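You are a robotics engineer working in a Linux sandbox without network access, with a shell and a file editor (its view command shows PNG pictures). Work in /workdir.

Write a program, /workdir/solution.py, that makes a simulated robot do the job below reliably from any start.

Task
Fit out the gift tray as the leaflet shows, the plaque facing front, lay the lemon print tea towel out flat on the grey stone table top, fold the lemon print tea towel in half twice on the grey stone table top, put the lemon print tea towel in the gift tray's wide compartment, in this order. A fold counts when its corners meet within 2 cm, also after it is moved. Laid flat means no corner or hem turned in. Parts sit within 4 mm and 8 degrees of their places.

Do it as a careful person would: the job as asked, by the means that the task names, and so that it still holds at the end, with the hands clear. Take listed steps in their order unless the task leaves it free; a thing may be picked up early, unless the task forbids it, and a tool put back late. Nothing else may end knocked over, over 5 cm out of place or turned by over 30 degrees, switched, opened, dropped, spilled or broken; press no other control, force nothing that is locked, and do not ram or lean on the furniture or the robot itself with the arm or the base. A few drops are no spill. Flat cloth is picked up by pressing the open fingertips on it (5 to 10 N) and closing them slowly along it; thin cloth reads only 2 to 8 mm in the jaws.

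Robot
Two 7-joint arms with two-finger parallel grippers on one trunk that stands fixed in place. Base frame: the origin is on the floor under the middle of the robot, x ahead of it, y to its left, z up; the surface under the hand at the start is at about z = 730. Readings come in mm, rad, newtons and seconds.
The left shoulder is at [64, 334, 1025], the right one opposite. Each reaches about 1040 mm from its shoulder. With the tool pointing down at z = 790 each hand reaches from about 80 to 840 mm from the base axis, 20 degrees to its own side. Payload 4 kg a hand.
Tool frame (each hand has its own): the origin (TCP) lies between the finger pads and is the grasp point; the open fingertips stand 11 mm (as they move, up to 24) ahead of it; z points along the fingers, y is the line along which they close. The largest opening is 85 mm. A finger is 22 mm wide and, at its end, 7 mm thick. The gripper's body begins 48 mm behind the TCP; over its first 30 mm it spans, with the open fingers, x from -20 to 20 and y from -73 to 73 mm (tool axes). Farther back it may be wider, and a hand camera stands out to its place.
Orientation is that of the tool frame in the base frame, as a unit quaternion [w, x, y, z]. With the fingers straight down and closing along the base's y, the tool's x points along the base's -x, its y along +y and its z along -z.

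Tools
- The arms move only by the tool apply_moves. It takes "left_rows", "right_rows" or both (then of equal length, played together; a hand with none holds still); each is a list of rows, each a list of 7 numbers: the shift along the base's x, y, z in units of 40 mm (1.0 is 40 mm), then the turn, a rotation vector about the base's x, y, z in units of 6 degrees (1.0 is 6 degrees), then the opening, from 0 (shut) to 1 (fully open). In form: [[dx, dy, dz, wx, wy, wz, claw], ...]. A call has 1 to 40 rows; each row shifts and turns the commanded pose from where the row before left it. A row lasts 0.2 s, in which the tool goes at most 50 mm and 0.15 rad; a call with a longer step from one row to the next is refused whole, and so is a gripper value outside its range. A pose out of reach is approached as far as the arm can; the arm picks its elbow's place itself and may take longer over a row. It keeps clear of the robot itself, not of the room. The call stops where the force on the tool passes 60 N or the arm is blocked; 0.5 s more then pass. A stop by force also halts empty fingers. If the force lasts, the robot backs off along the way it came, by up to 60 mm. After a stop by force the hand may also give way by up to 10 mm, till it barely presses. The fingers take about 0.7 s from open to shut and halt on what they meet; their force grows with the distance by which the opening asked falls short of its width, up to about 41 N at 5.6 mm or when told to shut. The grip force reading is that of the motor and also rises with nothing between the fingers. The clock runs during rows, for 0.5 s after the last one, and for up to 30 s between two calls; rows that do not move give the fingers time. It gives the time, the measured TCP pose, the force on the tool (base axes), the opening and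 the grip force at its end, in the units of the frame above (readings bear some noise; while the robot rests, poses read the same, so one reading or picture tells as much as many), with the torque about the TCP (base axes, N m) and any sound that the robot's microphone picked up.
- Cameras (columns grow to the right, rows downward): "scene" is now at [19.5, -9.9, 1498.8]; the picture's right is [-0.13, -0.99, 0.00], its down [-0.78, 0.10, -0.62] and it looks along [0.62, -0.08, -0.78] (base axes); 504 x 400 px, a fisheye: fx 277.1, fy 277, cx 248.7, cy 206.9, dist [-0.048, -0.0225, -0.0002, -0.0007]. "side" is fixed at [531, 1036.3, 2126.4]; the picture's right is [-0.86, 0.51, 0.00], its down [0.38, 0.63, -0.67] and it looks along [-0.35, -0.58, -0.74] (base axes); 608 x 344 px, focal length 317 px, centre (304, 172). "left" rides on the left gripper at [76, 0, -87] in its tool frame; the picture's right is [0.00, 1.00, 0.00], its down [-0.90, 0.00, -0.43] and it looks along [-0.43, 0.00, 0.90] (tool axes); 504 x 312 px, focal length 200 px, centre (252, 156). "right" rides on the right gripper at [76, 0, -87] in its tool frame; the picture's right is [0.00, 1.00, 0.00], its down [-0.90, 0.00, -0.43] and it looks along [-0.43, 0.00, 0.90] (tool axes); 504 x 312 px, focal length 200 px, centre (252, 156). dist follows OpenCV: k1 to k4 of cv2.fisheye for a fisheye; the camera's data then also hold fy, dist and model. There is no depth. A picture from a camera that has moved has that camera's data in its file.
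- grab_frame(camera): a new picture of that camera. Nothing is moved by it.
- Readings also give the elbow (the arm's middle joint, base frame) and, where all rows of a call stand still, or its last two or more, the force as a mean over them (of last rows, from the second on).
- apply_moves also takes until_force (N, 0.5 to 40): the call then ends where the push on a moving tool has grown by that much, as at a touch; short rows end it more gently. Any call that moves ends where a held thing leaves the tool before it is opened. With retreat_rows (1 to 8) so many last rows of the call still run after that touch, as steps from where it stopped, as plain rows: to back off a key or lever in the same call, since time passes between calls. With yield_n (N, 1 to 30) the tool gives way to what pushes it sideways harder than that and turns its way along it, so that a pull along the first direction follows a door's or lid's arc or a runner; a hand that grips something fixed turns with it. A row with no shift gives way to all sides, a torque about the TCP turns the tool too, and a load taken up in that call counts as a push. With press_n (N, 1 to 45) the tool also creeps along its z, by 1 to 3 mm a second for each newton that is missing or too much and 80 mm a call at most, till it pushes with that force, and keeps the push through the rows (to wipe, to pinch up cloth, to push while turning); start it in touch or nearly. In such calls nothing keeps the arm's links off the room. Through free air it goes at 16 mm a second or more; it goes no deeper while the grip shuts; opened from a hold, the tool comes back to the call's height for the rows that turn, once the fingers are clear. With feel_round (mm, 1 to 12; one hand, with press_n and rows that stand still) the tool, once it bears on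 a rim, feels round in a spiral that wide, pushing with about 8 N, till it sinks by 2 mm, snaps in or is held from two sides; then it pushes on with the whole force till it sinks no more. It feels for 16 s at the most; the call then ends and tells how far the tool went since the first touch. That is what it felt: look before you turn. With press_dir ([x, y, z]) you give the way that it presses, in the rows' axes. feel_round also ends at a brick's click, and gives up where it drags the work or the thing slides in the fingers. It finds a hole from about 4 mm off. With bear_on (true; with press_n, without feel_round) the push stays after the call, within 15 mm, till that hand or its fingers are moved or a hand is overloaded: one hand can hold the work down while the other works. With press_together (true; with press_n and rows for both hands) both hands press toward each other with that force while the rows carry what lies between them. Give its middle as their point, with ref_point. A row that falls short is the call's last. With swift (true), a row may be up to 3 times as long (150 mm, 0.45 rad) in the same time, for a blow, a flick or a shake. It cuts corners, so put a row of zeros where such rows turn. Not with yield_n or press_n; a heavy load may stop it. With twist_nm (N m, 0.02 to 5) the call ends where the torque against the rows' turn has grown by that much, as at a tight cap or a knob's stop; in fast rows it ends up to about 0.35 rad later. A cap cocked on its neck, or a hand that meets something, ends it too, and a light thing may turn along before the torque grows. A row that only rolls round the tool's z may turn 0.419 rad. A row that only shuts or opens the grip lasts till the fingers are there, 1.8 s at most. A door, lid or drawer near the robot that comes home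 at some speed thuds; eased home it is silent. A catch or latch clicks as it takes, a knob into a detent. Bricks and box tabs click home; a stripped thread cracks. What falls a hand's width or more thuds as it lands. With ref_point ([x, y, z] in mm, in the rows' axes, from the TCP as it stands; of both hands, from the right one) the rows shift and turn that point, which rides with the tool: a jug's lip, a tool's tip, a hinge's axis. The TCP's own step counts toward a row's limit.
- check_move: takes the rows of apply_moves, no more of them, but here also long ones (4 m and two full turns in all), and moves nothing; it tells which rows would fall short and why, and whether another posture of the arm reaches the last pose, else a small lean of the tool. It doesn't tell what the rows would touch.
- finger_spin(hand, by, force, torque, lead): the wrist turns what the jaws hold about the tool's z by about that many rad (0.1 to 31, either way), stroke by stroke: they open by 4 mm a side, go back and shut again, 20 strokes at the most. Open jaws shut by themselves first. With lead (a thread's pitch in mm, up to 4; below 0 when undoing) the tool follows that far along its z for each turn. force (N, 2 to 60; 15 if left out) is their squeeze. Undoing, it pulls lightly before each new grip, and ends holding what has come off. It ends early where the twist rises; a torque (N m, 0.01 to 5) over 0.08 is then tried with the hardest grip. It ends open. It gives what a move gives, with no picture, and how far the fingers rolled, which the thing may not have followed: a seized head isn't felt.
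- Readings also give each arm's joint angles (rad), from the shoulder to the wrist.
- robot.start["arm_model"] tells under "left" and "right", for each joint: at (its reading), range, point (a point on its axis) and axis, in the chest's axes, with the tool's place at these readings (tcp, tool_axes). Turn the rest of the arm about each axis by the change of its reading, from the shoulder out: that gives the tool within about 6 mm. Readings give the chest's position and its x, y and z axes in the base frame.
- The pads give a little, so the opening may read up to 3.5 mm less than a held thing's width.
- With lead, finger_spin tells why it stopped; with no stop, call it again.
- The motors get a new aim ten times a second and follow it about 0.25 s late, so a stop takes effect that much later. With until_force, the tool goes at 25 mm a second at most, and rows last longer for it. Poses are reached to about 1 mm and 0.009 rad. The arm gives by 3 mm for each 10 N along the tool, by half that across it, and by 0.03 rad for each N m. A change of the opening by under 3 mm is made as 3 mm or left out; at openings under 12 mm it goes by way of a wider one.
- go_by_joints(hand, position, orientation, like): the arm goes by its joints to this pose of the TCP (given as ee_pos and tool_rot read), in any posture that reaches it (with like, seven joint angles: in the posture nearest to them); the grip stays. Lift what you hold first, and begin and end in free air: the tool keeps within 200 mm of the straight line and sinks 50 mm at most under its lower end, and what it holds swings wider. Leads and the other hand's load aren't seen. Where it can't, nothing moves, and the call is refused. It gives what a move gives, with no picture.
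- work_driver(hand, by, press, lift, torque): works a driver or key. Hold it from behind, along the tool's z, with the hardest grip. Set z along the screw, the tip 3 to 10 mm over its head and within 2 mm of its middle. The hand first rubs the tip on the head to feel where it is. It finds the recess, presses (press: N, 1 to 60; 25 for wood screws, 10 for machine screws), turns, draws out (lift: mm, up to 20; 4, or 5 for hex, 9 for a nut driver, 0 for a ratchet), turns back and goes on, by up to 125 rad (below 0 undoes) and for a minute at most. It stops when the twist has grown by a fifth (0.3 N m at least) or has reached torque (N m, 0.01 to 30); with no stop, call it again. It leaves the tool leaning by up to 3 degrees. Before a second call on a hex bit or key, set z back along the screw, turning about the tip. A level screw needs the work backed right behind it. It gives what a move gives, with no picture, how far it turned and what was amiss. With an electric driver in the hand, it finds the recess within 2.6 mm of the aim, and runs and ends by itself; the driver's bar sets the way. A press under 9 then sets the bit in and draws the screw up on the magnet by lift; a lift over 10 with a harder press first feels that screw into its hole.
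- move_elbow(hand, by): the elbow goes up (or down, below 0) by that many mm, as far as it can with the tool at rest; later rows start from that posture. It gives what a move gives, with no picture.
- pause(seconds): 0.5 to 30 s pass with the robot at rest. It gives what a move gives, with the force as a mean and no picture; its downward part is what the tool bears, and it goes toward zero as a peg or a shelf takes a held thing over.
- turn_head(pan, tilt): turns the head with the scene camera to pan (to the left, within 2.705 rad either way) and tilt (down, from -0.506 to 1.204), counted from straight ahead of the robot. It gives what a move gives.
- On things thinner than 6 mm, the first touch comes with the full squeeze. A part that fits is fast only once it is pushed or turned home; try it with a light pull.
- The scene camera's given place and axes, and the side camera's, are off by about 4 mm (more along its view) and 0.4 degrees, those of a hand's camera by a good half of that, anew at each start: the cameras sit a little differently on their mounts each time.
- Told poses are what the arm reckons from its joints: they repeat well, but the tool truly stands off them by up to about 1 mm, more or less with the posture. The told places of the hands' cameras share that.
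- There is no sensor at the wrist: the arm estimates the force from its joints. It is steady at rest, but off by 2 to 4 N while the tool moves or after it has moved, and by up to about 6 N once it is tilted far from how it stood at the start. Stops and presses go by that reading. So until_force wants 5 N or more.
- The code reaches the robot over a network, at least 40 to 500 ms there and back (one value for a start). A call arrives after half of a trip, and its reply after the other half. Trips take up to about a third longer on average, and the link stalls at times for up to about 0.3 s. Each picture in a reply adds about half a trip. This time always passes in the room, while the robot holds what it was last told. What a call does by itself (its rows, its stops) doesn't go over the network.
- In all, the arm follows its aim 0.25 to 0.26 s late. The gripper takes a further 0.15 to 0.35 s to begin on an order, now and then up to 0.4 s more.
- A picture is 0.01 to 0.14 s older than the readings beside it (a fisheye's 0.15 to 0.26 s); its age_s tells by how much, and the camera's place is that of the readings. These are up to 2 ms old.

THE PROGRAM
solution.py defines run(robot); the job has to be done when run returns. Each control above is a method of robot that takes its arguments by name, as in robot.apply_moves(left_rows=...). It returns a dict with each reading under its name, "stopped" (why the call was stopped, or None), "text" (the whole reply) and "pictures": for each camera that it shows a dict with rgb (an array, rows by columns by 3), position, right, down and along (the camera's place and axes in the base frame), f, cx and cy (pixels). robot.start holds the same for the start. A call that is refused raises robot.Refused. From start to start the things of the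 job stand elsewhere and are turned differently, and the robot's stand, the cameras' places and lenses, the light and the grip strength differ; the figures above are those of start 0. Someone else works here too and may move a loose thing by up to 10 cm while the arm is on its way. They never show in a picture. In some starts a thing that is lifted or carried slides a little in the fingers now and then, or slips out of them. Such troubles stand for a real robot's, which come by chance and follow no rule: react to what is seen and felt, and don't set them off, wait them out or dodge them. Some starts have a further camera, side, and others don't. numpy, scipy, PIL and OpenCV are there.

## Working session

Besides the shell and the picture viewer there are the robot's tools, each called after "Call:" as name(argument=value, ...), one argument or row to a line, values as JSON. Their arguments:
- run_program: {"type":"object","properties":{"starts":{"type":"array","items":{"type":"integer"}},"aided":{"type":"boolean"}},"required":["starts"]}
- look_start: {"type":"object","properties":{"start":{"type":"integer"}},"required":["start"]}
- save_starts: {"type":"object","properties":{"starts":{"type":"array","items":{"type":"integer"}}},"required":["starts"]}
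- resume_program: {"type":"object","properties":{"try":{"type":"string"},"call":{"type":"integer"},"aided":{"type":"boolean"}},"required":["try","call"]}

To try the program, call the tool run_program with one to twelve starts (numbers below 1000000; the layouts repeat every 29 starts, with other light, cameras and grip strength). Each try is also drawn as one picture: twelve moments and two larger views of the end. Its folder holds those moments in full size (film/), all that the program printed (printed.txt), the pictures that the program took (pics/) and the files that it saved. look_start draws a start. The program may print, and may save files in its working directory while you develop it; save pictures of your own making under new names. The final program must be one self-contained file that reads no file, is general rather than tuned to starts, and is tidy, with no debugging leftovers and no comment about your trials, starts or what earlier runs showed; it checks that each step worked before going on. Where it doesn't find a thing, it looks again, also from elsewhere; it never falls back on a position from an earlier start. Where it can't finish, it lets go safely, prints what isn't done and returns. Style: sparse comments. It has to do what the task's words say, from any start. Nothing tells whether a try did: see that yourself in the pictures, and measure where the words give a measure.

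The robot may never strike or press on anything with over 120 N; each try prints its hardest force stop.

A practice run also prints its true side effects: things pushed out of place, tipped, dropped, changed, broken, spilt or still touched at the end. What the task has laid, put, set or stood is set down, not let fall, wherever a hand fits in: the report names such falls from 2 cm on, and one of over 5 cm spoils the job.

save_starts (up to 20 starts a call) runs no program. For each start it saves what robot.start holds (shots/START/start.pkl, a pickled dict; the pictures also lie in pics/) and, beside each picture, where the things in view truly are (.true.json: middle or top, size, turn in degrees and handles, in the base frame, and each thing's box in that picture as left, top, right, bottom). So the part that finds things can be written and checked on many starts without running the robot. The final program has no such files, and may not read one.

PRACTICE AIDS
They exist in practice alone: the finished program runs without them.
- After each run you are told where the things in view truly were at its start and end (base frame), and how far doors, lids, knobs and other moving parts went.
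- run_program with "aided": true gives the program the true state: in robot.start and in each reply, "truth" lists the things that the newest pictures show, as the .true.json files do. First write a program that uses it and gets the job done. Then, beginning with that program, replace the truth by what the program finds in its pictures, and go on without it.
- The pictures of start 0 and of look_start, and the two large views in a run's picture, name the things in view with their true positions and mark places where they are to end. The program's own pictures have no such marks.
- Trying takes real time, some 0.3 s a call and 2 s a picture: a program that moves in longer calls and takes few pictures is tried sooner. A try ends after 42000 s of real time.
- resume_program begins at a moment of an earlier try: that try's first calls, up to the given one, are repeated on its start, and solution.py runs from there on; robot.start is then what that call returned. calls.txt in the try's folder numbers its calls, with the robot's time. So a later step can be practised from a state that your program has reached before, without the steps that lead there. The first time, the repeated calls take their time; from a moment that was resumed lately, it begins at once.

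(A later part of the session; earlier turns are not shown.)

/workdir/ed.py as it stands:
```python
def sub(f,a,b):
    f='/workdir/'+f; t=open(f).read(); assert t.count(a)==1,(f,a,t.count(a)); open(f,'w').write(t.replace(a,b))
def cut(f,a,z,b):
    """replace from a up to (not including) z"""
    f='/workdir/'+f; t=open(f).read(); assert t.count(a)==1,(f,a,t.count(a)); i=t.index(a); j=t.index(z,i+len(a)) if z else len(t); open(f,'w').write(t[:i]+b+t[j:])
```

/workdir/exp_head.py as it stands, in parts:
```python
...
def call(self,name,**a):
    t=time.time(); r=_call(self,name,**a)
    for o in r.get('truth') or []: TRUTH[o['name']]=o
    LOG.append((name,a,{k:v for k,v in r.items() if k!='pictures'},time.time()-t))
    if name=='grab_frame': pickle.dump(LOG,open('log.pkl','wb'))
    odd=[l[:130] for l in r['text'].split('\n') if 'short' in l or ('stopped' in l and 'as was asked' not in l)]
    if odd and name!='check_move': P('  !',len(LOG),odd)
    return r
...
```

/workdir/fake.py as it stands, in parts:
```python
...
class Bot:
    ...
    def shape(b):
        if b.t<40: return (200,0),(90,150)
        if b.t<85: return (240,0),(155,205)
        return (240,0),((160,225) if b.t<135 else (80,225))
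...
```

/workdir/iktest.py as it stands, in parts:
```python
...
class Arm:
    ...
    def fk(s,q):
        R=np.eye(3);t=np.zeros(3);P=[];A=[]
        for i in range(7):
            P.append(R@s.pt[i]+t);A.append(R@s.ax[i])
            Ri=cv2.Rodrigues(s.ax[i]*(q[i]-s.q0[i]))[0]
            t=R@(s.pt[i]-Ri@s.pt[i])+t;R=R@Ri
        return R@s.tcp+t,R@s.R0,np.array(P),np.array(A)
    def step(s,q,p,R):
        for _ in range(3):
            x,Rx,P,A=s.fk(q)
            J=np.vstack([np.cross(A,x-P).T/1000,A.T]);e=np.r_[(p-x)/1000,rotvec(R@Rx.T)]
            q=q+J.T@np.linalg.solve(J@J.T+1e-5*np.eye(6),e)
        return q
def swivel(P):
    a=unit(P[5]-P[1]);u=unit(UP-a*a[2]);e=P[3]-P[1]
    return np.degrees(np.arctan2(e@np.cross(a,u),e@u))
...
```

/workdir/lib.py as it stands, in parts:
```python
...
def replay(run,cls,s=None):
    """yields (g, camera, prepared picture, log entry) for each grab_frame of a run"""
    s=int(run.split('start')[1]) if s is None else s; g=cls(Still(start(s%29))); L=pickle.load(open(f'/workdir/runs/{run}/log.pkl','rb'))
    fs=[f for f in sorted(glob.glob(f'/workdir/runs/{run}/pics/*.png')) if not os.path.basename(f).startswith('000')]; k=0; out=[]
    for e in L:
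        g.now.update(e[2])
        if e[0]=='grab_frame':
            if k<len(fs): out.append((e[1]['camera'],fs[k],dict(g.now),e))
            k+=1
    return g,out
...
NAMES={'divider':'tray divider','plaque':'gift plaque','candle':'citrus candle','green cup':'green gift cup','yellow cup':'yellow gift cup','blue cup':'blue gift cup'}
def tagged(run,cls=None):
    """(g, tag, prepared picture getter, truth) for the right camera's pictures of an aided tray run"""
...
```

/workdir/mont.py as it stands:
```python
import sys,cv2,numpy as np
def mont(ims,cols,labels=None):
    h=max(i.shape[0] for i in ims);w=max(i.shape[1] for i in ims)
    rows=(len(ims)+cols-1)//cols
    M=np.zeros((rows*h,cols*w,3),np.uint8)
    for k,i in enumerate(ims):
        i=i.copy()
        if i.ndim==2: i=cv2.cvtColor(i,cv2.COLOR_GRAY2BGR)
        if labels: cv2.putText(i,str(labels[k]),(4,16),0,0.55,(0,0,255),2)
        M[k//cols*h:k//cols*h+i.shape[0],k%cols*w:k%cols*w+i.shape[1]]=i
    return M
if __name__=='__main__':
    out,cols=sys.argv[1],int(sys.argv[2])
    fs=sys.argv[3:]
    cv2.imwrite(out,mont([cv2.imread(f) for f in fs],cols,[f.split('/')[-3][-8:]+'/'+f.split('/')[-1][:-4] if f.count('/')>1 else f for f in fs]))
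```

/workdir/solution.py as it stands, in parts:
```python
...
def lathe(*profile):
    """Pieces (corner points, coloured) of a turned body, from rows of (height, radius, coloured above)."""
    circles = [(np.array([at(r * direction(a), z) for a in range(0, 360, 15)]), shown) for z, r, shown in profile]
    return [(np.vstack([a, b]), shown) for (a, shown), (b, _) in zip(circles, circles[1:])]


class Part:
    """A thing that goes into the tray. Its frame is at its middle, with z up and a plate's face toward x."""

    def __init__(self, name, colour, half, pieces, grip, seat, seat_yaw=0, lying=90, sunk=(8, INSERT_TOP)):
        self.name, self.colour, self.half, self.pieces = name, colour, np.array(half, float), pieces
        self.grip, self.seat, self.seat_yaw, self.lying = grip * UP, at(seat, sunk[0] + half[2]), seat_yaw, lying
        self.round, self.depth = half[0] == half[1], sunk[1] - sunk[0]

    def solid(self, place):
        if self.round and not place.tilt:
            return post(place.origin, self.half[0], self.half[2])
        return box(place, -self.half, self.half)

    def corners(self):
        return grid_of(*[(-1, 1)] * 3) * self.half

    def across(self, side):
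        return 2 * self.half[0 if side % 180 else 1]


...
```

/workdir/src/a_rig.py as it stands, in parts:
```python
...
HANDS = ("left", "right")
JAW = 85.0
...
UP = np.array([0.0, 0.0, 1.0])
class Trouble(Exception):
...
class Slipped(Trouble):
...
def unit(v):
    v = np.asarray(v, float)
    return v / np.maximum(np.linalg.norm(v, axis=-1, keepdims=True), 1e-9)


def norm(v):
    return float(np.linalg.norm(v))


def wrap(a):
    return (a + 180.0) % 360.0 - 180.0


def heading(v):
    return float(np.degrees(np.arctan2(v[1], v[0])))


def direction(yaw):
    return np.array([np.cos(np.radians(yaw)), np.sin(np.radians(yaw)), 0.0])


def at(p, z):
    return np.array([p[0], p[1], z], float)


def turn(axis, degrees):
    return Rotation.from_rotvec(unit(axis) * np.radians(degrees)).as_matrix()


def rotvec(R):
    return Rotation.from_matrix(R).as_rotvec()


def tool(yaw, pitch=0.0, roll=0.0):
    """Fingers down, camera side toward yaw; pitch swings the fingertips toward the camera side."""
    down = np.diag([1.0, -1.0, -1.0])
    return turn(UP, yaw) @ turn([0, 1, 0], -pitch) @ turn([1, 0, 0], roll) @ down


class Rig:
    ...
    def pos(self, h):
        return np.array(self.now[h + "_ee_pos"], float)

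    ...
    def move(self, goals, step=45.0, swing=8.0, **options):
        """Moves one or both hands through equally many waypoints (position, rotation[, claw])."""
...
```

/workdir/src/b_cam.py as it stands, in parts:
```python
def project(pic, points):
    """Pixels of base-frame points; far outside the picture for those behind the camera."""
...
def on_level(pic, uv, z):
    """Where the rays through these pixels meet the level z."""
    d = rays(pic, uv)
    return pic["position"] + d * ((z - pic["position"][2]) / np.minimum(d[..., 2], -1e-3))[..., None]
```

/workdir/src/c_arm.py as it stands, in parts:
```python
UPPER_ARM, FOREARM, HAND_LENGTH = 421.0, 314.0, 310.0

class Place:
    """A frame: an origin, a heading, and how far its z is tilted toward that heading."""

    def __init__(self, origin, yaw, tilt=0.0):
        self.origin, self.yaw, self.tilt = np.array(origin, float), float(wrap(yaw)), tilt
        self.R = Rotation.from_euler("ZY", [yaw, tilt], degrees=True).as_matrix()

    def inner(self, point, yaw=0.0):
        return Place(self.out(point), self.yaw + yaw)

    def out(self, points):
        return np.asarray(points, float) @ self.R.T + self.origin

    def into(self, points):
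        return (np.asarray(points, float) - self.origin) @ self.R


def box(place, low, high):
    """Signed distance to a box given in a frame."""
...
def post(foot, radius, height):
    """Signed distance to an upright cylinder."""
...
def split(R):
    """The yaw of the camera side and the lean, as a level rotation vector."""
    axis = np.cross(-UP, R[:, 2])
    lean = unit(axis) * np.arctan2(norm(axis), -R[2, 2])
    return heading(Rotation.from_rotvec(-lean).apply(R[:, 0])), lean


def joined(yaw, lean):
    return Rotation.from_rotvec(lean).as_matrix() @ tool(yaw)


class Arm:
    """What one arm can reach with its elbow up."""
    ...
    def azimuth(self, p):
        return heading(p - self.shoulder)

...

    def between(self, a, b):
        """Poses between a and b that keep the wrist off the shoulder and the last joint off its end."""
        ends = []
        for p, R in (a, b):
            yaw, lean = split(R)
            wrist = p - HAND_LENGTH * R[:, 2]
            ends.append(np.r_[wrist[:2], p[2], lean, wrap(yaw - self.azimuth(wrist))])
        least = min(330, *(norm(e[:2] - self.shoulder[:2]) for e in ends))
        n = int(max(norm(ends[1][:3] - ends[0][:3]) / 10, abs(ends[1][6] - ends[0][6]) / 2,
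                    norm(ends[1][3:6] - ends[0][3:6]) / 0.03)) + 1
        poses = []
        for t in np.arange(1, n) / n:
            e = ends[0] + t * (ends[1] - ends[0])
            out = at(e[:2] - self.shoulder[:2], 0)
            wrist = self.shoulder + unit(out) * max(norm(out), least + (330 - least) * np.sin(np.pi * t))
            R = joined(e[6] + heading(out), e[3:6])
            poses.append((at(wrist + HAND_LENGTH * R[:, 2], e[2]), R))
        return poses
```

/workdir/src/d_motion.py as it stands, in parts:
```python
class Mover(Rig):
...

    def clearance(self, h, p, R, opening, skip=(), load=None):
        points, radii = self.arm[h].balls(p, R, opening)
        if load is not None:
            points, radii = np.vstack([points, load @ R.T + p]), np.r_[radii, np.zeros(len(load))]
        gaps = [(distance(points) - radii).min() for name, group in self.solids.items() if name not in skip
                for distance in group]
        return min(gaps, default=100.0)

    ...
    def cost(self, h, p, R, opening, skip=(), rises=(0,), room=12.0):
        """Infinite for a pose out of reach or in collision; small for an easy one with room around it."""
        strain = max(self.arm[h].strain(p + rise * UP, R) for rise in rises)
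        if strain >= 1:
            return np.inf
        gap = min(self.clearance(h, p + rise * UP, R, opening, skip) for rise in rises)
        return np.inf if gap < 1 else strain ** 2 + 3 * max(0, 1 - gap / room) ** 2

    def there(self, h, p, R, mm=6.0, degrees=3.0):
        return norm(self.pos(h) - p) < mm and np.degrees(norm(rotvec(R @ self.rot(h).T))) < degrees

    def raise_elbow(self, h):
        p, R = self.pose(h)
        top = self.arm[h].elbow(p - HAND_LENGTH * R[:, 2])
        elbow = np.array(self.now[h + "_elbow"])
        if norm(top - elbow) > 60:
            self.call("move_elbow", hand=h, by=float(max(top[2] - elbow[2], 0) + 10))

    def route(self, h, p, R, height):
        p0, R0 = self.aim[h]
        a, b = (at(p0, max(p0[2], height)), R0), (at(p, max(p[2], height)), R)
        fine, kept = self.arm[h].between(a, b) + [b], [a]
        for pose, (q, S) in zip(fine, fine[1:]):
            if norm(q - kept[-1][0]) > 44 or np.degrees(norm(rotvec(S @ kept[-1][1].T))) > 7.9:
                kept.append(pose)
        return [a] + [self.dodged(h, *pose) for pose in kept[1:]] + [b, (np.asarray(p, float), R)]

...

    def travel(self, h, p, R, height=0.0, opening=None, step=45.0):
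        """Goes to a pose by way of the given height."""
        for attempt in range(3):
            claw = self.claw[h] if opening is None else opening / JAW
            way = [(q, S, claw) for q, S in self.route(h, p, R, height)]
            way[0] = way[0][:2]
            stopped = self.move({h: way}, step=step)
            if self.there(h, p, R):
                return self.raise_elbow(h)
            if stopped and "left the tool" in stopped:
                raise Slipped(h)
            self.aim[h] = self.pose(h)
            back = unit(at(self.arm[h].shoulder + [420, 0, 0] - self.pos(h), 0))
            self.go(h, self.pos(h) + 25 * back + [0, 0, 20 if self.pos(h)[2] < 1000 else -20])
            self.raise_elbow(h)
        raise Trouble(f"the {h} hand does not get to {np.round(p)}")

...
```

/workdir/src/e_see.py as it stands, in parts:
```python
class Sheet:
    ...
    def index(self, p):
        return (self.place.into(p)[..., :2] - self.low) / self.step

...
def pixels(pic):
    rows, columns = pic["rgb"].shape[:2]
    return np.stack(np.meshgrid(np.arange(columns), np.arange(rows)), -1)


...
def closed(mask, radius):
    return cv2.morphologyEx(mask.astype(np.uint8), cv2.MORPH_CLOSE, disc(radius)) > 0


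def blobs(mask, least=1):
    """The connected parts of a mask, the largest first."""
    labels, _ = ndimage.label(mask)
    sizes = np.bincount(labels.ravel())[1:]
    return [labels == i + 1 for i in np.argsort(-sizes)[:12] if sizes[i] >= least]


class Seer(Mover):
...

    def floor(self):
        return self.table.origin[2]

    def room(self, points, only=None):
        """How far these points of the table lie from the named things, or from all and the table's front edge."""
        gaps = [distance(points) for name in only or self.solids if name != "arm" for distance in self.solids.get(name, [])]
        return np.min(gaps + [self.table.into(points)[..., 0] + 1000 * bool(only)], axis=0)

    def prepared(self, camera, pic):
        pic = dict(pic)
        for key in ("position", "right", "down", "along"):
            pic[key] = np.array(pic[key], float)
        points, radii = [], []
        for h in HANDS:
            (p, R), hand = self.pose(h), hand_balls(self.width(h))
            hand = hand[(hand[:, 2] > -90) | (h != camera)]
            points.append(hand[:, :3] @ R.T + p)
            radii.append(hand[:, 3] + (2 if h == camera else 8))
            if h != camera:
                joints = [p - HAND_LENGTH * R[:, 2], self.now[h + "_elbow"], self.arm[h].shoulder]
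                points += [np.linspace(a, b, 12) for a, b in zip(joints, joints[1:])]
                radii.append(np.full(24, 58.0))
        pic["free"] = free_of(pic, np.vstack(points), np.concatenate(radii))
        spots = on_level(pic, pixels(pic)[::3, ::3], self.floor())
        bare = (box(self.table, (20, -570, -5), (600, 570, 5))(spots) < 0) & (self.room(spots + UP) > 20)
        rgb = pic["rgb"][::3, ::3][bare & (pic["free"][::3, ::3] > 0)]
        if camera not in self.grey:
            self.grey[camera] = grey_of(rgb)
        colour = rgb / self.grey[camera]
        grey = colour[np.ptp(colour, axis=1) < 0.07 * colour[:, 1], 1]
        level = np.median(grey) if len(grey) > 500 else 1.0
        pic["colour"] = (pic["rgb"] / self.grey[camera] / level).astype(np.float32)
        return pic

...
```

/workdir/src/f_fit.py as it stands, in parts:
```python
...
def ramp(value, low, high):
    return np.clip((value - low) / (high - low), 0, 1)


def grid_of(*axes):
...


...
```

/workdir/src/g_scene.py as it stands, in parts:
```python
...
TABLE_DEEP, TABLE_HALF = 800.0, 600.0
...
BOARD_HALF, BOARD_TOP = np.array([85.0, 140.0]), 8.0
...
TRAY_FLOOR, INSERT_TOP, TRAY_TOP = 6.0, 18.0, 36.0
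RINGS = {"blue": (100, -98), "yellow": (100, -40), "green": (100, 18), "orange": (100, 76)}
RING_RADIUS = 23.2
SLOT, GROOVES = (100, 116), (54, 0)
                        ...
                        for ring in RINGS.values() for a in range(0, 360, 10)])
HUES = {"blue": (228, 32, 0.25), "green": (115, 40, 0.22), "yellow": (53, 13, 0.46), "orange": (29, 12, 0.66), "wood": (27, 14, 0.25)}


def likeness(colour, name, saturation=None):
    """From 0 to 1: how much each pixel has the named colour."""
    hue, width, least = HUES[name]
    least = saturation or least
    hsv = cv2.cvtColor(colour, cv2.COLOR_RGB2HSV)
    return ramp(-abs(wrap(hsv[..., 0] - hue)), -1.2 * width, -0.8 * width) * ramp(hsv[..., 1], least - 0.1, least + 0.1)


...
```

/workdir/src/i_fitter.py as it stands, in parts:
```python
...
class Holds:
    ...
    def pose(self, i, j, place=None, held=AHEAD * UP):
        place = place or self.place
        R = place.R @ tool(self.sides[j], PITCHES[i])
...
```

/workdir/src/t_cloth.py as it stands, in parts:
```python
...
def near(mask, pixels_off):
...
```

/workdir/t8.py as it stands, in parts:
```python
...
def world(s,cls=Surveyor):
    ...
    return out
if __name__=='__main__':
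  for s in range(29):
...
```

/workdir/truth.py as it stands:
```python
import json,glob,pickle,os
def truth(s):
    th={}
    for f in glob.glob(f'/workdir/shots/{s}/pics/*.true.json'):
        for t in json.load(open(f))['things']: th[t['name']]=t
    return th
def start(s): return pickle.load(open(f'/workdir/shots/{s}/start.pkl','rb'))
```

View /workdir/v/a.png

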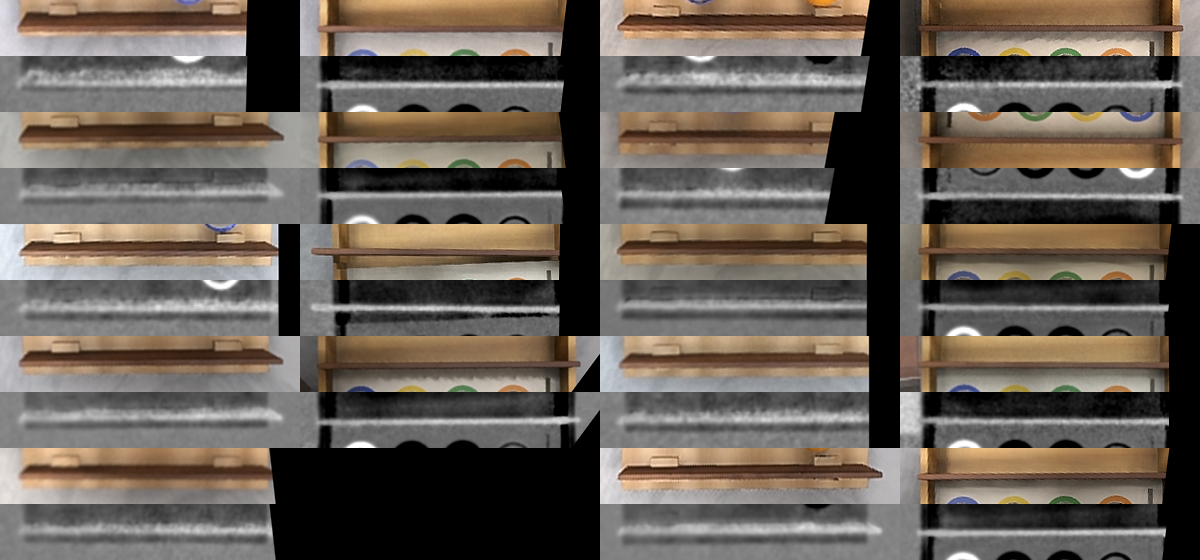

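```bash
cd /workdir && python3 - <<'E'
from ed import *
cut('src/c_arm.py','    def between(self, a, b):',None,'''    def bend(self, p, R):
        """Above 0 where the hand is bent down from the forearm."""
        wrist = p - HAND_LENGTH * R[:, 2]
        return np.cross(unit(wrist - self.elbow(wrist)), R[:, 2]) @ direction(self.azimuth(wrist) + 90)

    def between(self, a, b):
        """Poses between a and b that keep the wrist off the shoulder, and its joints off their ends."""
        ends = []
        for p, R in (a, b):
            wrist = p - HAND_LENGTH * R[:, 2]
            yaw, lean = split(turn(UP, -self.azimuth(wrist)) @ R)
            ends.append(np.r_[wrist[:2] - self.shoulder[:2], p[2], lean[:2], yaw, min(norm((wrist - self.shoulder)[:2]), 360)])
        poses = self.through(ends)
        if len({self.bend(*pose) > 0 for pose in [a, b] + poses}) > 1:
            upright = np.array([1, 1, 1, 0, 1, 1, 1])
            poses = self.through([ends[0], ends[0] * upright, ends[1] * upright, ends[1]])
        return poses

    def through(self, states):
        """Poses through states of wrist x and y, height, sideways and forward lean, yaw, and least radius of the wrist."""
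        poses = []
        for a, b in zip(states, states[1:]):
            n = int(max(norm((b - a)[:3]) / 10, norm((b - a)[3:5]) / 0.03, abs(b - a)[5] / 2)) + 1
            for x, y, z, sideways, forward, yaw, least in np.linspace(a, b, n, endpoint=False):
                R = turn(UP, heading((x, y))) @ joined(yaw, (sideways, forward, 0))
                wrist = self.shoulder + unit((x, y, 0)) * max(np.hypot(x, y), least)
                poses.append((at(wrist + HAND_LENGTH * R[:, 2], z), R))
        return poses[1:]
''')
cut('src/d_motion.py','    def raise_elbow(self, h):','    def route(','''    def raise_elbow(self, h, slack=60.0):
        p, R = self.pose(h)
        top = self.arm[h].elbow(p - HAND_LENGTH * R[:, 2])
        elbow = np.array(self.now[h + "_elbow"])
        if norm(top - elbow) > slack:
            self.call("move_elbow", hand=h, by=float(max(top[2] - elbow[2], 0) + 10))

    def unwind(self, h):
        """Brings a wrist that has rolled over back to its usual side."""
        joints = self.joints(h)
        if abs(joints[4]) < 1.9:
            return
        u, v, z = self.table.into(self.pos(h))
        self.aim[h] = self.pose(h)
        self.move({h: [(self.table.out([u, v, max(z, 200)]), None), (self.table.out([min(u, 300), max(v, -250), max(z, 200)]), None)]})
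        p = self.table.out([200, 250 if h == "left" else -120, 300])
        R = tool(self.arm[h].azimuth(p))
        x, y, z, w = Rotation.from_matrix(R).as_quat()
        try:
            self.call("go_by_joints", hand=h, position=p.tolist(), orientation=[w, x, y, z], like=list(self.robot.start[h + "_joint angles"]))
        except self.robot.Refused:
            raise Trouble(f"the {h} wrist cannot be turned back") from None
        self.aim[h] = self.pose(h)

''')
cut('src/d_motion.py','    def travel(','            self.aim[h] = self.pose(h)\n            back','''    def stages(self, h, way):
        """The elbow drifts sideways as the hand turns, so near a wall the way is cut into short stages."""
        stages, turned = [[]], 0.0
        for (_, before, *_), pose in zip(way[:1] + way, way):
            elbow = self.arm[h].elbow(pose[0] - HAND_LENGTH * pose[1][:, 2])
            turned += np.degrees(norm(rotvec(pose[1] @ before.T)))
            if turned > max(20, (self.room(elbow, ["room"]) - 60) / 1.5):
                stages, turned = stages + [[]], 0.0
            stages[-1].append(pose)
        return stages

    def travel(self, h, p, R, height=0.0, opening=None, step=45.0):
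        """Goes to a pose by way of the given height."""
        for attempt in range(3):
            self.unwind(h)
            claw = self.claw[h] if opening is None else opening / JAW
            way = [(q, S, claw) for q, S in self.route(h, p, R, height)]
            for k, stage in enumerate(self.stages(h, [way[0][:2]] + way[1:])):
                if k:
                    self.raise_elbow(h, 25)
                stopped = self.move({h: stage}, step=step)
                if stopped:
                    break
            if stopped and "left the tool" in stopped:
                raise Slipped(h)
            if self.there(h, p, R):
                return self.raise_elbow(h, 25 if self.room(np.array(self.now[h + "_elbow"]), ["room"]) < 170 else 60)
''')
t=open('src/e_see.py').read(); i=t.index('    def floor(self):'); j=t.index('    def prepared(')
blk=t[i:j]; open('src/e_see.py','w').write(t[:i]+t[j:])
sub('src/d_motion.py','    def clearance(self',blk+'    def clearance(self')
E
cat > t9.py <<'E'
from t8 import *
import iktest
rng=np.random.default_rng(0); n=flips=near=0; st=[]
for s in (1,9,10,28,24,21):
    g,P=world(s); S=start(s); K=iktest.Arm(S['arm_model']['right'],np.array(S['chest position'])); q=np.array(S['right_joint angles'])
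    def top(q,slack):
        p,R,Pn,A=K.fk(q)
        if norm(Pn[3]-g.arm['right'].elbow(p-310*R[:,2]))<slack: return q
        for _ in range(80):
            _,_,Pn,A=K.fk(q); sw=iktest.swivel(Pn)
            if abs(sw)<2: break
            N=np.linalg.svd(np.vstack([np.cross(A,p-Pn).T/1000,A.T]))[2][-1]*.05
            q=K.step(q+(N if abs(iktest.swivel(K.fk(q+N)[2]))<abs(sw) else -N),p,R)
        return q
    for k in range(45):
        while True:
            p=g.table.out([rng.uniform(60,400),rng.uniform(-540,470),70]); R=tool(rng.uniform(0,360),rng.choice([0,0,10,-10,20,-20,30,-30,45,-45]))
            if g.cost('right',p,R,50,('tray',),(0,70))<.6: break
        q0=q.copy(); last=g.aim['right']; worst=1e9; stages=g.stages('right',g.route('right',p,R,880)); st.append((len(stages),sum(map(len,stages))))
        for i,stage in enumerate(stages):
            if i: q=top(q,25)
            for a,B in stage:
                m=int(max(norm(a-last[0])/22,2))
                for t in np.arange(1,m+1)/m: q=K.step(q,last[0]+t*(a-last[0]),Rotation.from_rotvec(t*rotvec(B@last[1].T)).as_matrix()@last[1])
                last=(a,B); e=K.fk(q)[2][3]; worst=min(worst,box(g.table,(-2e3,-2e3,-800),(-78,-460,2e3))(e)-52,g.table.into(e)[1]+530)
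        q=top(q,25 if g.room(K.fk(q)[2][3],['room'])<170 else 60); n+=1
        if worst<5: near+=1; print('near',s,round(worst))
        if abs(q[4])>1.9 or abs(q[6])>3.05: flips+=1; print(s,q0.round(1),q.round(1)); q=q0
        else: g.aim['right']=(p,R)
print(n,flips,near,np.mean(st,0))
E
time python3 t9.py | tail -30
```

```text
28 [ 1.1  0.6  0.1  2.2 -1.5 -0.4  0.7] [-0.2  0.6 -0.   2.  -3.1 -0.5  3.7]
28 [ 1.1  0.6  0.1  2.2 -1.5 -0.4  0.7] [-0.4  0.7 -0.   1.8 -3.7 -0.5  4.6]
28 [ 1.1  0.6  0.1  2.2 -1.5 -0.4  0.7] [-0.4  0.8 -0.2  2.  -4.1 -0.8  5.8]
28 [ 1.1  0.6  0.1  2.2 -1.5 -0.4  0.7] [ 0.7  0.7 -0.1  1.8 -3.  -0.7  1. ]
28 [ 1.1  0.6  0.1  2.2 -1.5 -0.4  0.7] [ 0.2  0.7 -0.   2.1 -4.3 -0.6  5.5]
28 [ 1.1  0.6  0.1  2.2 -1.5 -0.4  0.7] [ 0.   0.8  0.2  1.6 -2.8 -0.7  1.5]
28 [ 1.1  0.6  0.1  2.2 -1.5 -0.4  0.7] [ 0.4  0.9 -0.   1.3 -3.1 -1.1  3.5]
28 [ 1.1  0.6  0.1  2.2 -1.5 -0.4  0.7] [ 0.6  0.9 -0.   1.7 -4.5 -0.7  5.4]
28 [ 1.1  0.6  0.1  2.2 -1.5 -0.4  0.7] [ 0.4  0.8  0.1  1.5 -2.9 -0.9  1.1]
28 [ 1.1  0.6  0.1  2.2 -1.5 -0.4  0.7] [ 1.   0.9 -0.   1.2 -3.1 -1.   2.2]
28 [ 1.1  0.6  0.1  2.2 -1.5 -0.4  0.7] [ 1.   0.6 -0.   1.9 -3.1 -0.6  3. ]
28 [ 1.1  0.6  0.1  2.2 -1.5 -0.4  0.7] [ 0.2  0.8 -0.2  1.6 -3.  -0.8  1.9]
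28 [ 1.1  0.6  0.1  2.2 -1.5 -0.4  0.7] [-0.1  0.7 -0.   1.8 -3.1 -0.7  3.8]
28 [ 1.1  0.6  0.1  2.2 -1.5 -0.4  0.7] [ 0.2  0.6 -0.1  2.  -3.  -0.5  1.7]
28 [ 1.1  0.6  0.1  2.2 -1.5 -0.4  0.7] [ 0.7  0.7 -0.   1.7 -3.1 -0.7  4.9]
28 [ 1.1  0.6  0.1  2.2 -1.5 -0.4  0.7] [ 0.5  0.9 -0.   1.5 -3.9 -0.7  1.7]
28 [ 1.1  0.6  0.1  2.2 -1.5 -0.4  0.7] [-0.6  0.7 -0.1  1.9 -3.3 -0.9  2.7]
28 [ 1.1  0.6  0.1  2.2 -1.5 -0.4  0.7] [ 0.9  0.8  0.1  2.1 -3.9  0.5  6.5]
28 [ 1.1  0.6  0.1  2.2 -1.5 -0.4  0.7] [ 1.3  0.9 -0.   1.5 -2.7 -1.2  0.6]
28 [ 1.1  0.6  0.1  2.2 -1.5 -0.4  0.7] [ 0.5  0.7 -0.   1.8 -3.6 -0.8  2.4]
28 [ 1.1  0.6  0.1  2.2 -1.5 -0.4  0.7] [ 0.2  0.8 -0.   1.6 -3.6 -0.8  1.9]
28 [ 1.1  0.6  0.1  2.2 -1.5 -0.4  0.7] [-0.2  0.8 -0.   1.6 -3.1 -0.8  5. ]
28 [ 1.1  0.6  0.1  2.2 -1.5 -0.4  0.7] [ 1.4  0.9  0.1  1.8 -2.2 -0.9  0.7]
28 [ 1.1  0.6  0.1  2.2 -1.5 -0.4  0.7] [ 0.9  0.6 -0.   2.1 -3.1 -0.5  3.6]
28 [ 1.1  0.6  0.1  2.2 -1.5 -0.4  0.7] [-0.3  1.  -0.2  1.3 -3.3 -1.3  2.5]
28 [ 1.1  0.6  0.1  2.2 -1.5 -0.4  0.7] [ 1.   0.9 -0.   1.3 -3.  -1.1  4. ]
28 [ 1.1  0.6  0.1  2.2 -1.5 -0.4  0.7] [ 1.   1.1  0.1  0.9 -2.8 -1.5  0.7]
28 [ 1.1  0.6  0.1  2.2 -1.5 -0.4  0.7] [ 0.1  0.6 -0.2  2.1 -3.  -0.5  4.9]
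24 [-0.5  1.   0.   1.   0.   1.2 -2.6] [ 0.7  0.6  0.1  2.2 -0.6 -0.2  3.4]
270 33 3 [ 1.37407407 21.35925926]
real	0m16.768s
user	0m16.858s
sys	0m0.043s
```

```bash
cd /workdir && cat > t10.py <<'E'
from lib import *
tot=0
for d in sorted(glob.glob('runs/0*')):
    try: L=pickle.load(open(d+'/log.pkl','rb'))
    except Exception: continue
    for h in HANDS:
        Q=np.array([e[2][h+'_joint angles'] for e in L if h+'_joint angles' in e[2]])
        if len(Q)<2: continue
        tot+=1; ev=[(Q[i-1,4:6].round(1).tolist(),Q[i,4:6].round(1).tolist()) for i in range(1,len(Q)) if Q[i,5]*Q[i-1,5]<0 or (abs(Q[i,4])>1.9)!=(abs(Q[i-1,4])>1.9)]
        if ev: print(d[5:],h,len(ev),int((abs(Q[:,4])>1.9).sum()),str(ev[:4]).replace(' ',''))
print(tot)
E
python3 t10.py | tail -32 | cut -c1-150
```

```text
007_start11 left 2 0 [([-0.2,1.5],[-0.7,-0.1]),([-0.7,-0.1],[-0.7,0.5])]
009_start18 left 2 0 [([-0.3,0.6],[-0.4,-0.2]),([-0.4,-0.2],[-0.5,0.1])]
009_start3 right 2 0 [([0.3,0.5],[0.3,-0.2]),([0.3,-0.2],[0.3,0.2])]
009_start6 left 2 0 [([-0.0,0.2],[-0.1,-0.2]),([-0.1,-0.2],[-0.1,0.1])]
009_start6 right 2 0 [([-0.0,0.5],[-0.1,-0.2]),([-0.1,-0.2],[-0.3,1.4])]
014_start11 right 2 0 [([-0.2,1.3],[-0.5,-0.4]),([1.0,-0.7],[1.3,1.2])]
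014_start12 right 4 3 [([-0.1,1.2],[-2.1,-0.9]),([-2.1,-0.9],[-1.6,-2.0]),([-1.7,-2.1],[-2.2,-1.5]),([-2.8,-1.2],[-1.5,-2.0])]
014_start24 right 26 125 [([-0.1,1.1],[-1.2,-1.4]),([-1.8,-2.1],[-2.3,-1.5]),([-2.1,-1.2],[-1.2,-1.6]),([-1.8,-2.1],[-2.2,-1.5])]
014_start28 right 2 0 [([0.0,0.5],[-0.0,-0.2]),([-0.8,-0.3],[-0.6,0.9])]
014_start7 right 4 0 [([-0.3,0.8],[-0.5,-1.0]),([-0.4,-0.8],[-0.6,1.4]),([-0.5,0.9],[-0.5,-0.9]),([0.0,-0.6],[0.7,1.5])]
148
```

```bash
cd /workdir && python3 - <<'E'
from ed import *
cut('src/c_arm.py','class Place:','    def out(self','''class Place:
    """A frame: an origin, a heading, and how far its z is tilted toward that heading."""

    def __init__(self, origin, yaw, tilt=0.0, R=None):
        self.origin = np.array(origin, float)
        self.R = Rotation.from_euler("ZY", [yaw, tilt], degrees=True).as_matrix() if R is None else R
        self.yaw = float(wrap(heading(self.R[:, 1]) - 90))
        self.tilt = float(np.degrees(np.arccos(np.clip(self.R[2, 2], -1, 1))))

    def inner(self, point, yaw=0.0):
        return Place(self.out(point), self.yaw + yaw)

    def moved(self, change):
        """Shifted along and turned about the base's axes (mm, degrees)."""
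        return Place(self.origin + change[:3], 0, R=cv2.Rodrigues(np.radians(change[3:]))[0] @ self.R)

''')
sub('src/g_scene.py','''"orange": (29, 12, 0.66), "wood": (27, 14, 0.25)}''','''"orange": (29, 12, 0.66),
        "wood": (27, 14, 0.25)}''')
sub('src/g_scene.py','''    hue, width, least = HUES[name]
''','''    if name == "brown":
        r, g, b = np.moveaxis(np.log(cv2.GaussianBlur(colour, (0, 0), 0.8) + 0.03), -1, 0)
        return ramp(r - g, 0.09, 0.21) * ramp(r - 2 * g + b - 0.06 * np.maximum(r, -1), -0.04, 0.04) * ramp(g - b, -0.04, 0.04)
    hue, width, least = HUES[name]
''')
E
cat > src/h_parts.py <<'E'


SLIDE, SPIN, FREE = (0, 1), (0, 1, 5), (0, 1, 2, 3, 4, 5)


def lathe(*profile):
    """Pieces (corner points, coloured) of a turned body, from rows of (height, radius, coloured above)."""
    circles = [(np.array([at(r * direction(a), z) for a in range(0, 360, 15)]), shown) for z, r, shown in profile]
    return [(np.vstack([a, b]), shown) for (a, shown), (b, _) in zip(circles, circles[1:])]


def painted(canvas, pic, corner, place, pieces):
    """Draws convex pieces, the nearest last, on a cut-out of a picture that is three times enlarged."""
    canvas, eye = canvas.copy(), place.into(pic["position"])[2]
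    uv = (project(pic, place.out([points for points, _ in pieces])) - corner) * 3 + 1
    for k in np.argsort([-abs(points[:, 2].mean() - eye) for points, _ in pieces]):
        cv2.fillConvexPoly(canvas, cv2.convexHull(np.round(16 * uv[k].clip(-3000, 3000)).astype(np.int32)), pieces[k][1], shift=4)
    return canvas


def plaque_print():
    """Spots on the plaque's face and their colours: a lemon, leaves and a word within a dark border."""
    y, z = grid_of(np.arange(-29, 29.5), np.arange(-16, 29.5)).T
    colours = np.tile([1.0, 0.95, 0.85], (len(y), 1))
    green, yellow = (0.2, 0.45, 0.15), (1.0, 0.85, 0.15)
    for a, b, wide, high, colour in ((-11.5, 7.5, 4, 7, green), (-9.5, 24, 6, 4, green), (9.5, 17, 5, 6, green),
                                     (3.3, 9.5, 7.5, 11.5, yellow), (0, -10, 19, 3, (0.7, 0.68, 0.68))):
        colours[np.hypot((y - a) / wide, (z - b) / high) < 1] = colour
    colours[np.maximum(abs(y), z) == 28] = (0.2, 0.2, 0.4)
    return np.c_[0 * y + 2, y, z], colours - colours.mean(0)


class Part:
    """A thing that goes into the tray. Its frame is at its middle, with z up and a plate's face toward x."""

    def __init__(self, name, colour, half, pieces, grip, seat, seat_yaw=0, lying=90, sunk=(8, INSERT_TOP)):
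        self.name, self.colour, self.half, self.pieces = name, colour, np.array(half, float), pieces
        self.grip, self.seat, self.seat_yaw, self.lying = grip * UP, at(seat, sunk[0] + half[2]), seat_yaw, lying
        self.round, self.depth = half[0] == half[1], sunk[1] - sunk[0]
        self.corners = grid_of(*[(-1, 1)] * 3) * self.half

    def resting(self, ground, yaw, lying=False):
        return Place(ground + min(self.half[0], 19.3) * UP, yaw, self.lying) if lying else Place(ground + self.half[2] * UP, yaw)

    def solid(self, place):
        if self.round and place.tilt < 10:
            return post(place.origin, self.half[0], self.half[2])
        return box(place, -self.half, self.half)

    def across(self, side):
        return 2 * self.half[0 if side % 180 else 1]

    def likeness(self, pic):
        if self.colour not in pic:
            pic[self.colour] = likeness(pic["colour"], self.colour) * pic["free"]
        return pic[self.colour]

    def judge(self, pic, near, tray):
        """A score, up to 1, for how well the part at a place close to this one explains the picture."""
        uv = project(pic, near.out(self.corners + 10 * np.sign(self.corners)))
        size = pic["free"].shape[::-1]
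        low, high = np.clip(uv.min(0), 0, size).astype(int), np.clip(uv.max(0), 0, size).astype(int)
        if (high - low).min() < 4:
            return lambda place: 0.0
        seen, free = (image[low[1]:high[1], low[0]:high[0]] for image in (self.likeness(pic), pic["free"]))
        blank = np.zeros(3 * np.array(seen.shape), np.float32)
        if self.round:
            ring = lathe((0, RING_RADIUS + 2, 1), (0, RING_RADIUS + 2, 1))
            blank = painted(blank, pic, low, tray.inner(at(self.seat, INSERT_TOP)), ring) * seen.repeat(3, 0).repeat(3, 1)

        def score(place):
            drawn = cv2.resize(painted(blank, pic, low, place, self.pieces), seen.shape[::-1], interpolation=cv2.INTER_AREA) * free
            return 1 - ((drawn - seen) ** 2).sum() / (((drawn - behind) ** 2 + (seen - behind) ** 2).sum() + 1e-6)
        behind = blank[1::3, 1::3]
        return score


class Plaque(Part):
    spots, colours = plaque_print()

    def judge(self, pic, near, tray):
        def score(place):
            eye = unit(place.into(pic["position"]))
            uv = project(pic, place.out(self.spots)).astype(np.float32)[None]
            free = cv2.remap(pic["free"], uv, None, cv2.INTER_NEAREST)[0] > 0
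            if eye[0] < 0.2 or free.mean() < 0.6:
                return 0.0
            seen = cv2.remap(pic["colour"], uv, None, cv2.INTER_LINEAR)[0, free]
            return float(unit((seen - seen.mean(0)).ravel()) @ unit(self.colours[free].ravel()))
        return score


CUP = lathe((-26, 13, 1), (-14, 15, 1), (3, 18.5, 0), (19, 19.6, 1), (26, 20.3, 1)) + lathe((26, 17.3, 0), (26, 17.3, 0))
LEMON = lathe((-25, 15, 1), (-13, 16, 1), (-5, 18.7, 1), (3, 19.5, 1), (11, 17.7, 1), (18, 13, 1), (24, 5, 1))
SLAT = [(grid_of((-3, 3), (-133, 133), (-23, 23)), 1)]
DIVIDER = Part("divider", "brown", (3, 133, 23), SLAT, 11, GROOVES, sunk=(TRAY_FLOOR, TRAY_TOP))
PLAQUE = Plaque("plaque", "yellow", (2, 30, 30), [], 22, SLOT, -90)
CANDLE = Part("candle", "orange", (19.5, 19.5, 25), LEMON, 6, RINGS["orange"])
CUPS = [Part(colour + " cup", colour, (20.3, 20.3, 26), CUP, 14, RINGS[colour], lying=79) for colour in ("green", "yellow", "blue")]
PARTS = [DIVIDER, PLAQUE, CANDLE] + CUPS


class Finder(Surveyor):
    """Finds the parts, standing or lying."""

    def ground(self, p):
        """The point of the table, the board or the tray under p."""
        tops = [z for z in (INSERT_TOP, BOARD_TOP, TRAY_FLOOR) if self.room(at(p, self.floor() + z - 0.5), ("tray", "board")) < 0]
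        return at(p, self.floor() + max(tops, default=0))

    def fitted(self, pics, part, place, freedom, reach=3.0):
        """The place near this one that explains the pictures best, and its score."""
        judges = [part.judge(pic, place, self.tray) for pic in pics]
        axes = (np.eye(6) * np.repeat([1, 57 / part.half.max()], 3))[list(freedom)]
        start = np.vstack([np.zeros(len(axes)), reach * np.eye(len(axes))])
        best = minimize(lambda x: -np.mean([judge(place.moved(x @ axes)) for judge in judges]), start[0], method="Nelder-Mead",
                        options=dict(initial_simplex=start, xatol=0.08, fatol=1, maxfev=60 * len(axes)))
        return place.moved(best.x @ axes), -best.fun

    def part_in(self, pic, part):
        """The likeliest place of a part in a picture, and its score."""
        on_table = box(self.table, (-40, -TABLE_HALF, 0), (640, TABLE_HALF + 20, 99))(on_level(pic, pixels(pic), self.floor() + 25)) < 0
        line = 200 / (pic["position"][2] - self.floor())
        found = []
        for blob in blobs(closed((part.likeness(pic) > 0.5) & on_table, (9 if part.round else 2) * line), 12):
            outline = cv2.convexHull(pixels(pic)[blob].astype(np.float32))[:, 0]
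            for lying in (False, True):
                level = part.resting(self.ground(on_level(pic, outline.mean(0), self.floor() + 25)), 0, lying).origin[2]
                spots = on_level(pic, outline, level + (0 if lying else 10))
                middle, sides, yaw = cv2.minAreaRect(spots[:, :2].astype(np.float32))
                yaws = [yaw + 90 * (sides[0] > sides[1])] if part is DIVIDER else range(0, 360, 360 if part.round and not lying else 20)
                places = [part.resting(self.ground(middle), yaw, lying) for yaw in yaws]
                if part is PLAQUE:
                    places = [place.moved(np.r_[at(place.R @ [-2, -3.3, -9.5], 0), 0, 0, 0]) for place in places]
                judge = part.judge(pic, places[0], self.tray)
                found.append(max(((judge(place), place) for place in places), key=lambda f: f[0]))
        found = [self.fitted([pic], part, place, SLIDE if part.round and place.tilt < 10 else SPIN, 5)
                 for _, place in sorted(found, key=lambda f: -f[0])[:6]]
        return max(found, key=lambda f: f[1], default=(None, 0))
E
cat > t11.py <<'E'
from lib import *
import time
def tp(T,p):
    o=T[NAMES[p.name]]; return Place(o['centre'],o['yaw']-(90 if p is PLAQUE else 0)),o['tilt']
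def rep(pl,sc,T,p):
    if pl is None: return 'NONE'
    q,t=tp(T,p); d=q.into(pl.origin) if not p.round else pl.origin-q.origin
    return '%.2f(%.1f,%.1f%s)%s'%(sc,d[0],d[1],'' if p.round else ',%.1f'%((pl.yaw-q.yaw+90)%180-90),'' if t<10 and pl.tilt<10 else 'L%.0f/%d'%(pl.tilt,t))
if __name__=='__main__':
  for s in (1,7,10,11,12,18,21,24,27,28):
    F=list(enumerate(x[1] for x in tagged(f'014_start{s}'))); k0=min(i for i,t in F if t[0]=='near')-1; out=[]; t0=time.time(); done=set()
    for k,(g,tag,get,T) in enumerate(tagged(f'014_start{s}')):
        if k==k0: pic=get(); print(s,' '.join(rep(*g.part_in(pic,p),T,p) for p in PARTS),'%.1fs'%(time.time()-t0))
        if tag[:2] in done: continue
        done.add(tag[:2])
        if tag[0]=='face': out.append('face '+rep(*g.part_in(get(),PLAQUE),T,PLAQUE))
        if tag[0] in('near','after'):
            p=next(p for p in PARTS if p.name==tag[1]); q,t=tp(T,p)
            if t<10 and p is not PLAQUE: out.append(tag[0][0]+p.name[0]+' '+rep(*g.fitted([get()],p,q.moved(np.array([2,-2,-(p is CANDLE),0,0,0.])),SLIDE if p.round else SPIN),T,p))
    print('    ',' '.join(out))
E
python3 t11.py
```

```text
1 0.95(0.3,1.2,0.3) 0.32(217.9,359.9,88.7) 0.91(0.7,-1.0) 0.77(-0.7,0.3) 0.83(1.4,-1.6) 0.90(0.4,-0.8) 1.0s
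     nd 0.94(-0.3,1.2,0.1) ad 0.95(0.2,-1.1,-0.0) face 0.53(3.8,2.8,-1.4) nc 0.96(1.5,-0.5) ac 0.49(0.4,0.8) ng 0.87(1.0,0.2) ag 0.83(-0.3,-0.2) ny 0.93(0.6,-0.0) ay 0.63(-0.5,-0.1) nb 0.70(0.6,-0.5) ab 0.72(0.7,0.9)
7 0.94(-0.8,1.8,-0.3) 0.64(4.7,-0.8,-0.5) 0.20(-45.3,-50.0) 0.97(-1.1,0.1)L79/79 0.93(-1.1,0.4)L79/79 0.36(59.4,-359.3)L79/0 1.2s
     nd 0.96(-0.1,2.4,-0.3) ad 0.96(0.1,0.6,0.1) face 0.59(6.0,-5.1,4.4) nc 0.98(-1.7,0.2) ac 0.36(-0.1,1.0) nb 0.72(-0.5,0.8) ab 0.76(-0.1,0.4)
10 0.84(-0.6,5.0,-0.3) 0.39(168.2,252.7,59.4) 0.97(1.3,0.6) 0.77(1.3,1.5) 0.97(1.1,1.6)L79/79 0.89(1.6,1.3) 1.1s
     nd 0.95(-0.6,0.7,0.3) ad 0.94(-1.5,0.9,0.3) face 0.56(3.9,0.7,-1.1) nc 0.98(0.2,0.7) ac 0.69(1.9,0.1) ng 0.82(0.4,1.5) ag 0.82(1.3,0.2) nb 0.79(0.5,1.3) ab 0.76(0.5,0.8)
11 0.91(0.5,0.9,-0.4) 0.35(310.5,410.0,-64.3) 0.95(1.1,-0.2) 0.86(-0.4,-0.7) 0.61(63.8,-506.6)L79/0 0.92(0.0,-0.6) 1.0s
     nd 0.95(0.2,3.1,-0.2) ad 0.94(-0.7,-3.1,-0.3) face 0.58(6.3,-3.4,4.2) nc 0.98(0.1,-0.6) ac 0.77(-0.0,0.4) ng 0.91(0.2,-1.1) ag 0.81(1.1,-0.9) ny 0.70(-0.2,-0.2) ay 0.77(0.3,-0.4) nb 0.83(0.3,0.2) ab 0.83(-0.2,-0.9)
12 0.96(2.0,2.7,-0.1) 0.67(2.7,2.0,1.3) 0.76(1.0,-2.2)L90/94 0.88(1.3,-1.6) 0.56(115.9,57.8)L79/0 0.91(1.6,-1.2) 1.1s
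     nd 0.95(1.6,2.0,0.1) ad 0.96(-0.0,1.7,-0.5) face 0.25(1.5,1.6,-43.9)
18 0.88(92.0,-214.7,-89.4)L90/0 0.68(5.5,0.2,-0.6) 0.99(-1.9,0.2)L90/84 0.42(-64.3,-230.0)L79/0 0.45(-120.5,-483.7)L79/0 0.96(-1.6,-0.2)L79/79 1.2s
     nd 0.91(0.1,3.0,-0.1) ad 0.97(-0.1,1.1,-0.2) face 0.55(5.5,2.4,-2.5) ng 0.81(-0.6,0.2) ag 0.89(-0.2,0.7) ny 0.94(-1.2,0.4) ay 0.76(1.0,1.0)
21 0.93(-0.8,1.9,0.6) 0.63(3.6,-1.7,0.0) 0.96(1.3,1.1) 0.97(0.7,1.3)L79/79 0.90(1.2,1.1) 0.24(2.0,2.0)L79/0 1.1s
     nd 0.94(-0.4,2.7,0.3) ad 0.96(1.4,0.1,0.5) face 0.49(2.5,-2.0,2.1) nc 0.98(1.4,0.4) ac 0.00(2.0,-2.0) ny 0.77(1.4,0.6) ay 0.81(1.5,-1.7) nb 0.72(1.1,-0.2) ab 0.81(0.8,-1.9)
24 0.94(111.0,-192.6,-90.0) 0.44(238.4,327.7,-71.6) 0.90(1.5,0.7) 0.81(0.3,-1.1) 0.94(-0.1,-0.9)L79/79 0.97(-0.2,-0.7)L79/79 1.0s
     nd 0.96(0.8,1.5,0.2) ad 0.88(1.3,2.2,-0.2) face 0.30(2.8,2.1,-34.7) nc 0.96(-0.8,0.3) ac 0.55(-0.7,0.0) ng 0.82(0.9,-0.7)
27 0.97(102.6,-197.4,-83.4)L90/0 0.36(8.8,0.7,15.3) 0.97(-0.0,0.1) 0.38(161.6,-342.2)L79/0 0.95(0.1,-1.2)L79/78 0.61(-133.4,-407.6)L79/0 1.0s
     nd 0.93(0.9,4.0,-0.2) ad 0.00(1.9,2.1,0.0) face 0.15(-7.5,2.2,3.8) nc 0.98(0.8,-0.3) ac 0.76(-0.4,-0.6) ng 0.81(0.4,0.1) ag 0.83(0.6,-1.4) nb 0.81(1.0,-0.4) ab 0.77(0.2,-1.5)
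28 0.95(-0.0,0.1,0.3) 0.64(5.8,1.2,-0.2) 0.31(-38.3,-51.8)L90/0 0.98(-0.4,0.2)L79/78 0.85(-0.7,-0.2) 0.56(-149.4,-313.0)L79/0 1.0s
     nd 0.96(-0.0,2.9,0.4) ad 0.98(0.4,1.1,0.3) face 0.59(7.7,5.6,-4.4) nc 0.99(1.3,0.3) ac 0.59(-1.1,0.8) ny 0.72(-0.7,-0.0) ay 0.71(-0.0,-0.4) nb 0.00(2.0,-2.0) ab 0.00(2.0,-2.0)
```

```bash
cd /workdir && cat > t9.py <<'E'
from t11 import *
ims=[];row=[]
for s in (7,18,27):
    F=list(enumerate(x[1] for x in tagged(f'014_start{s}'))); k0=min(i for i,t in F if t[0]=='near')-1
    for k,(g,tag,get,T) in enumerate(tagged(f'014_start{s}')):
        if k==k0: ims.append(get()['rgb'][...,::-1])
        if tag[0]=='face':
            pic=get(); q,_=tp(T,PLAQUE); pl,sc=g.fitted([pic],PLAQUE,q,SPIN,1); print(rep(pl,sc,T,PLAQUE),q.into(pic['position']).round()); row.append(pic['rgb'][...,::-1]); break
cv2.imwrite('v/a.png',mont(ims+row,3))
E
python3 t9.py
```

```text
0.77(0.4,-0.8,0.1) [ 90. -75. 152.]
0.73(1.3,-0.0,-0.4) [ 72.  25. 178.]
0.72(-0.7,0.1,-0.4) [114.  -0. 148.]
```

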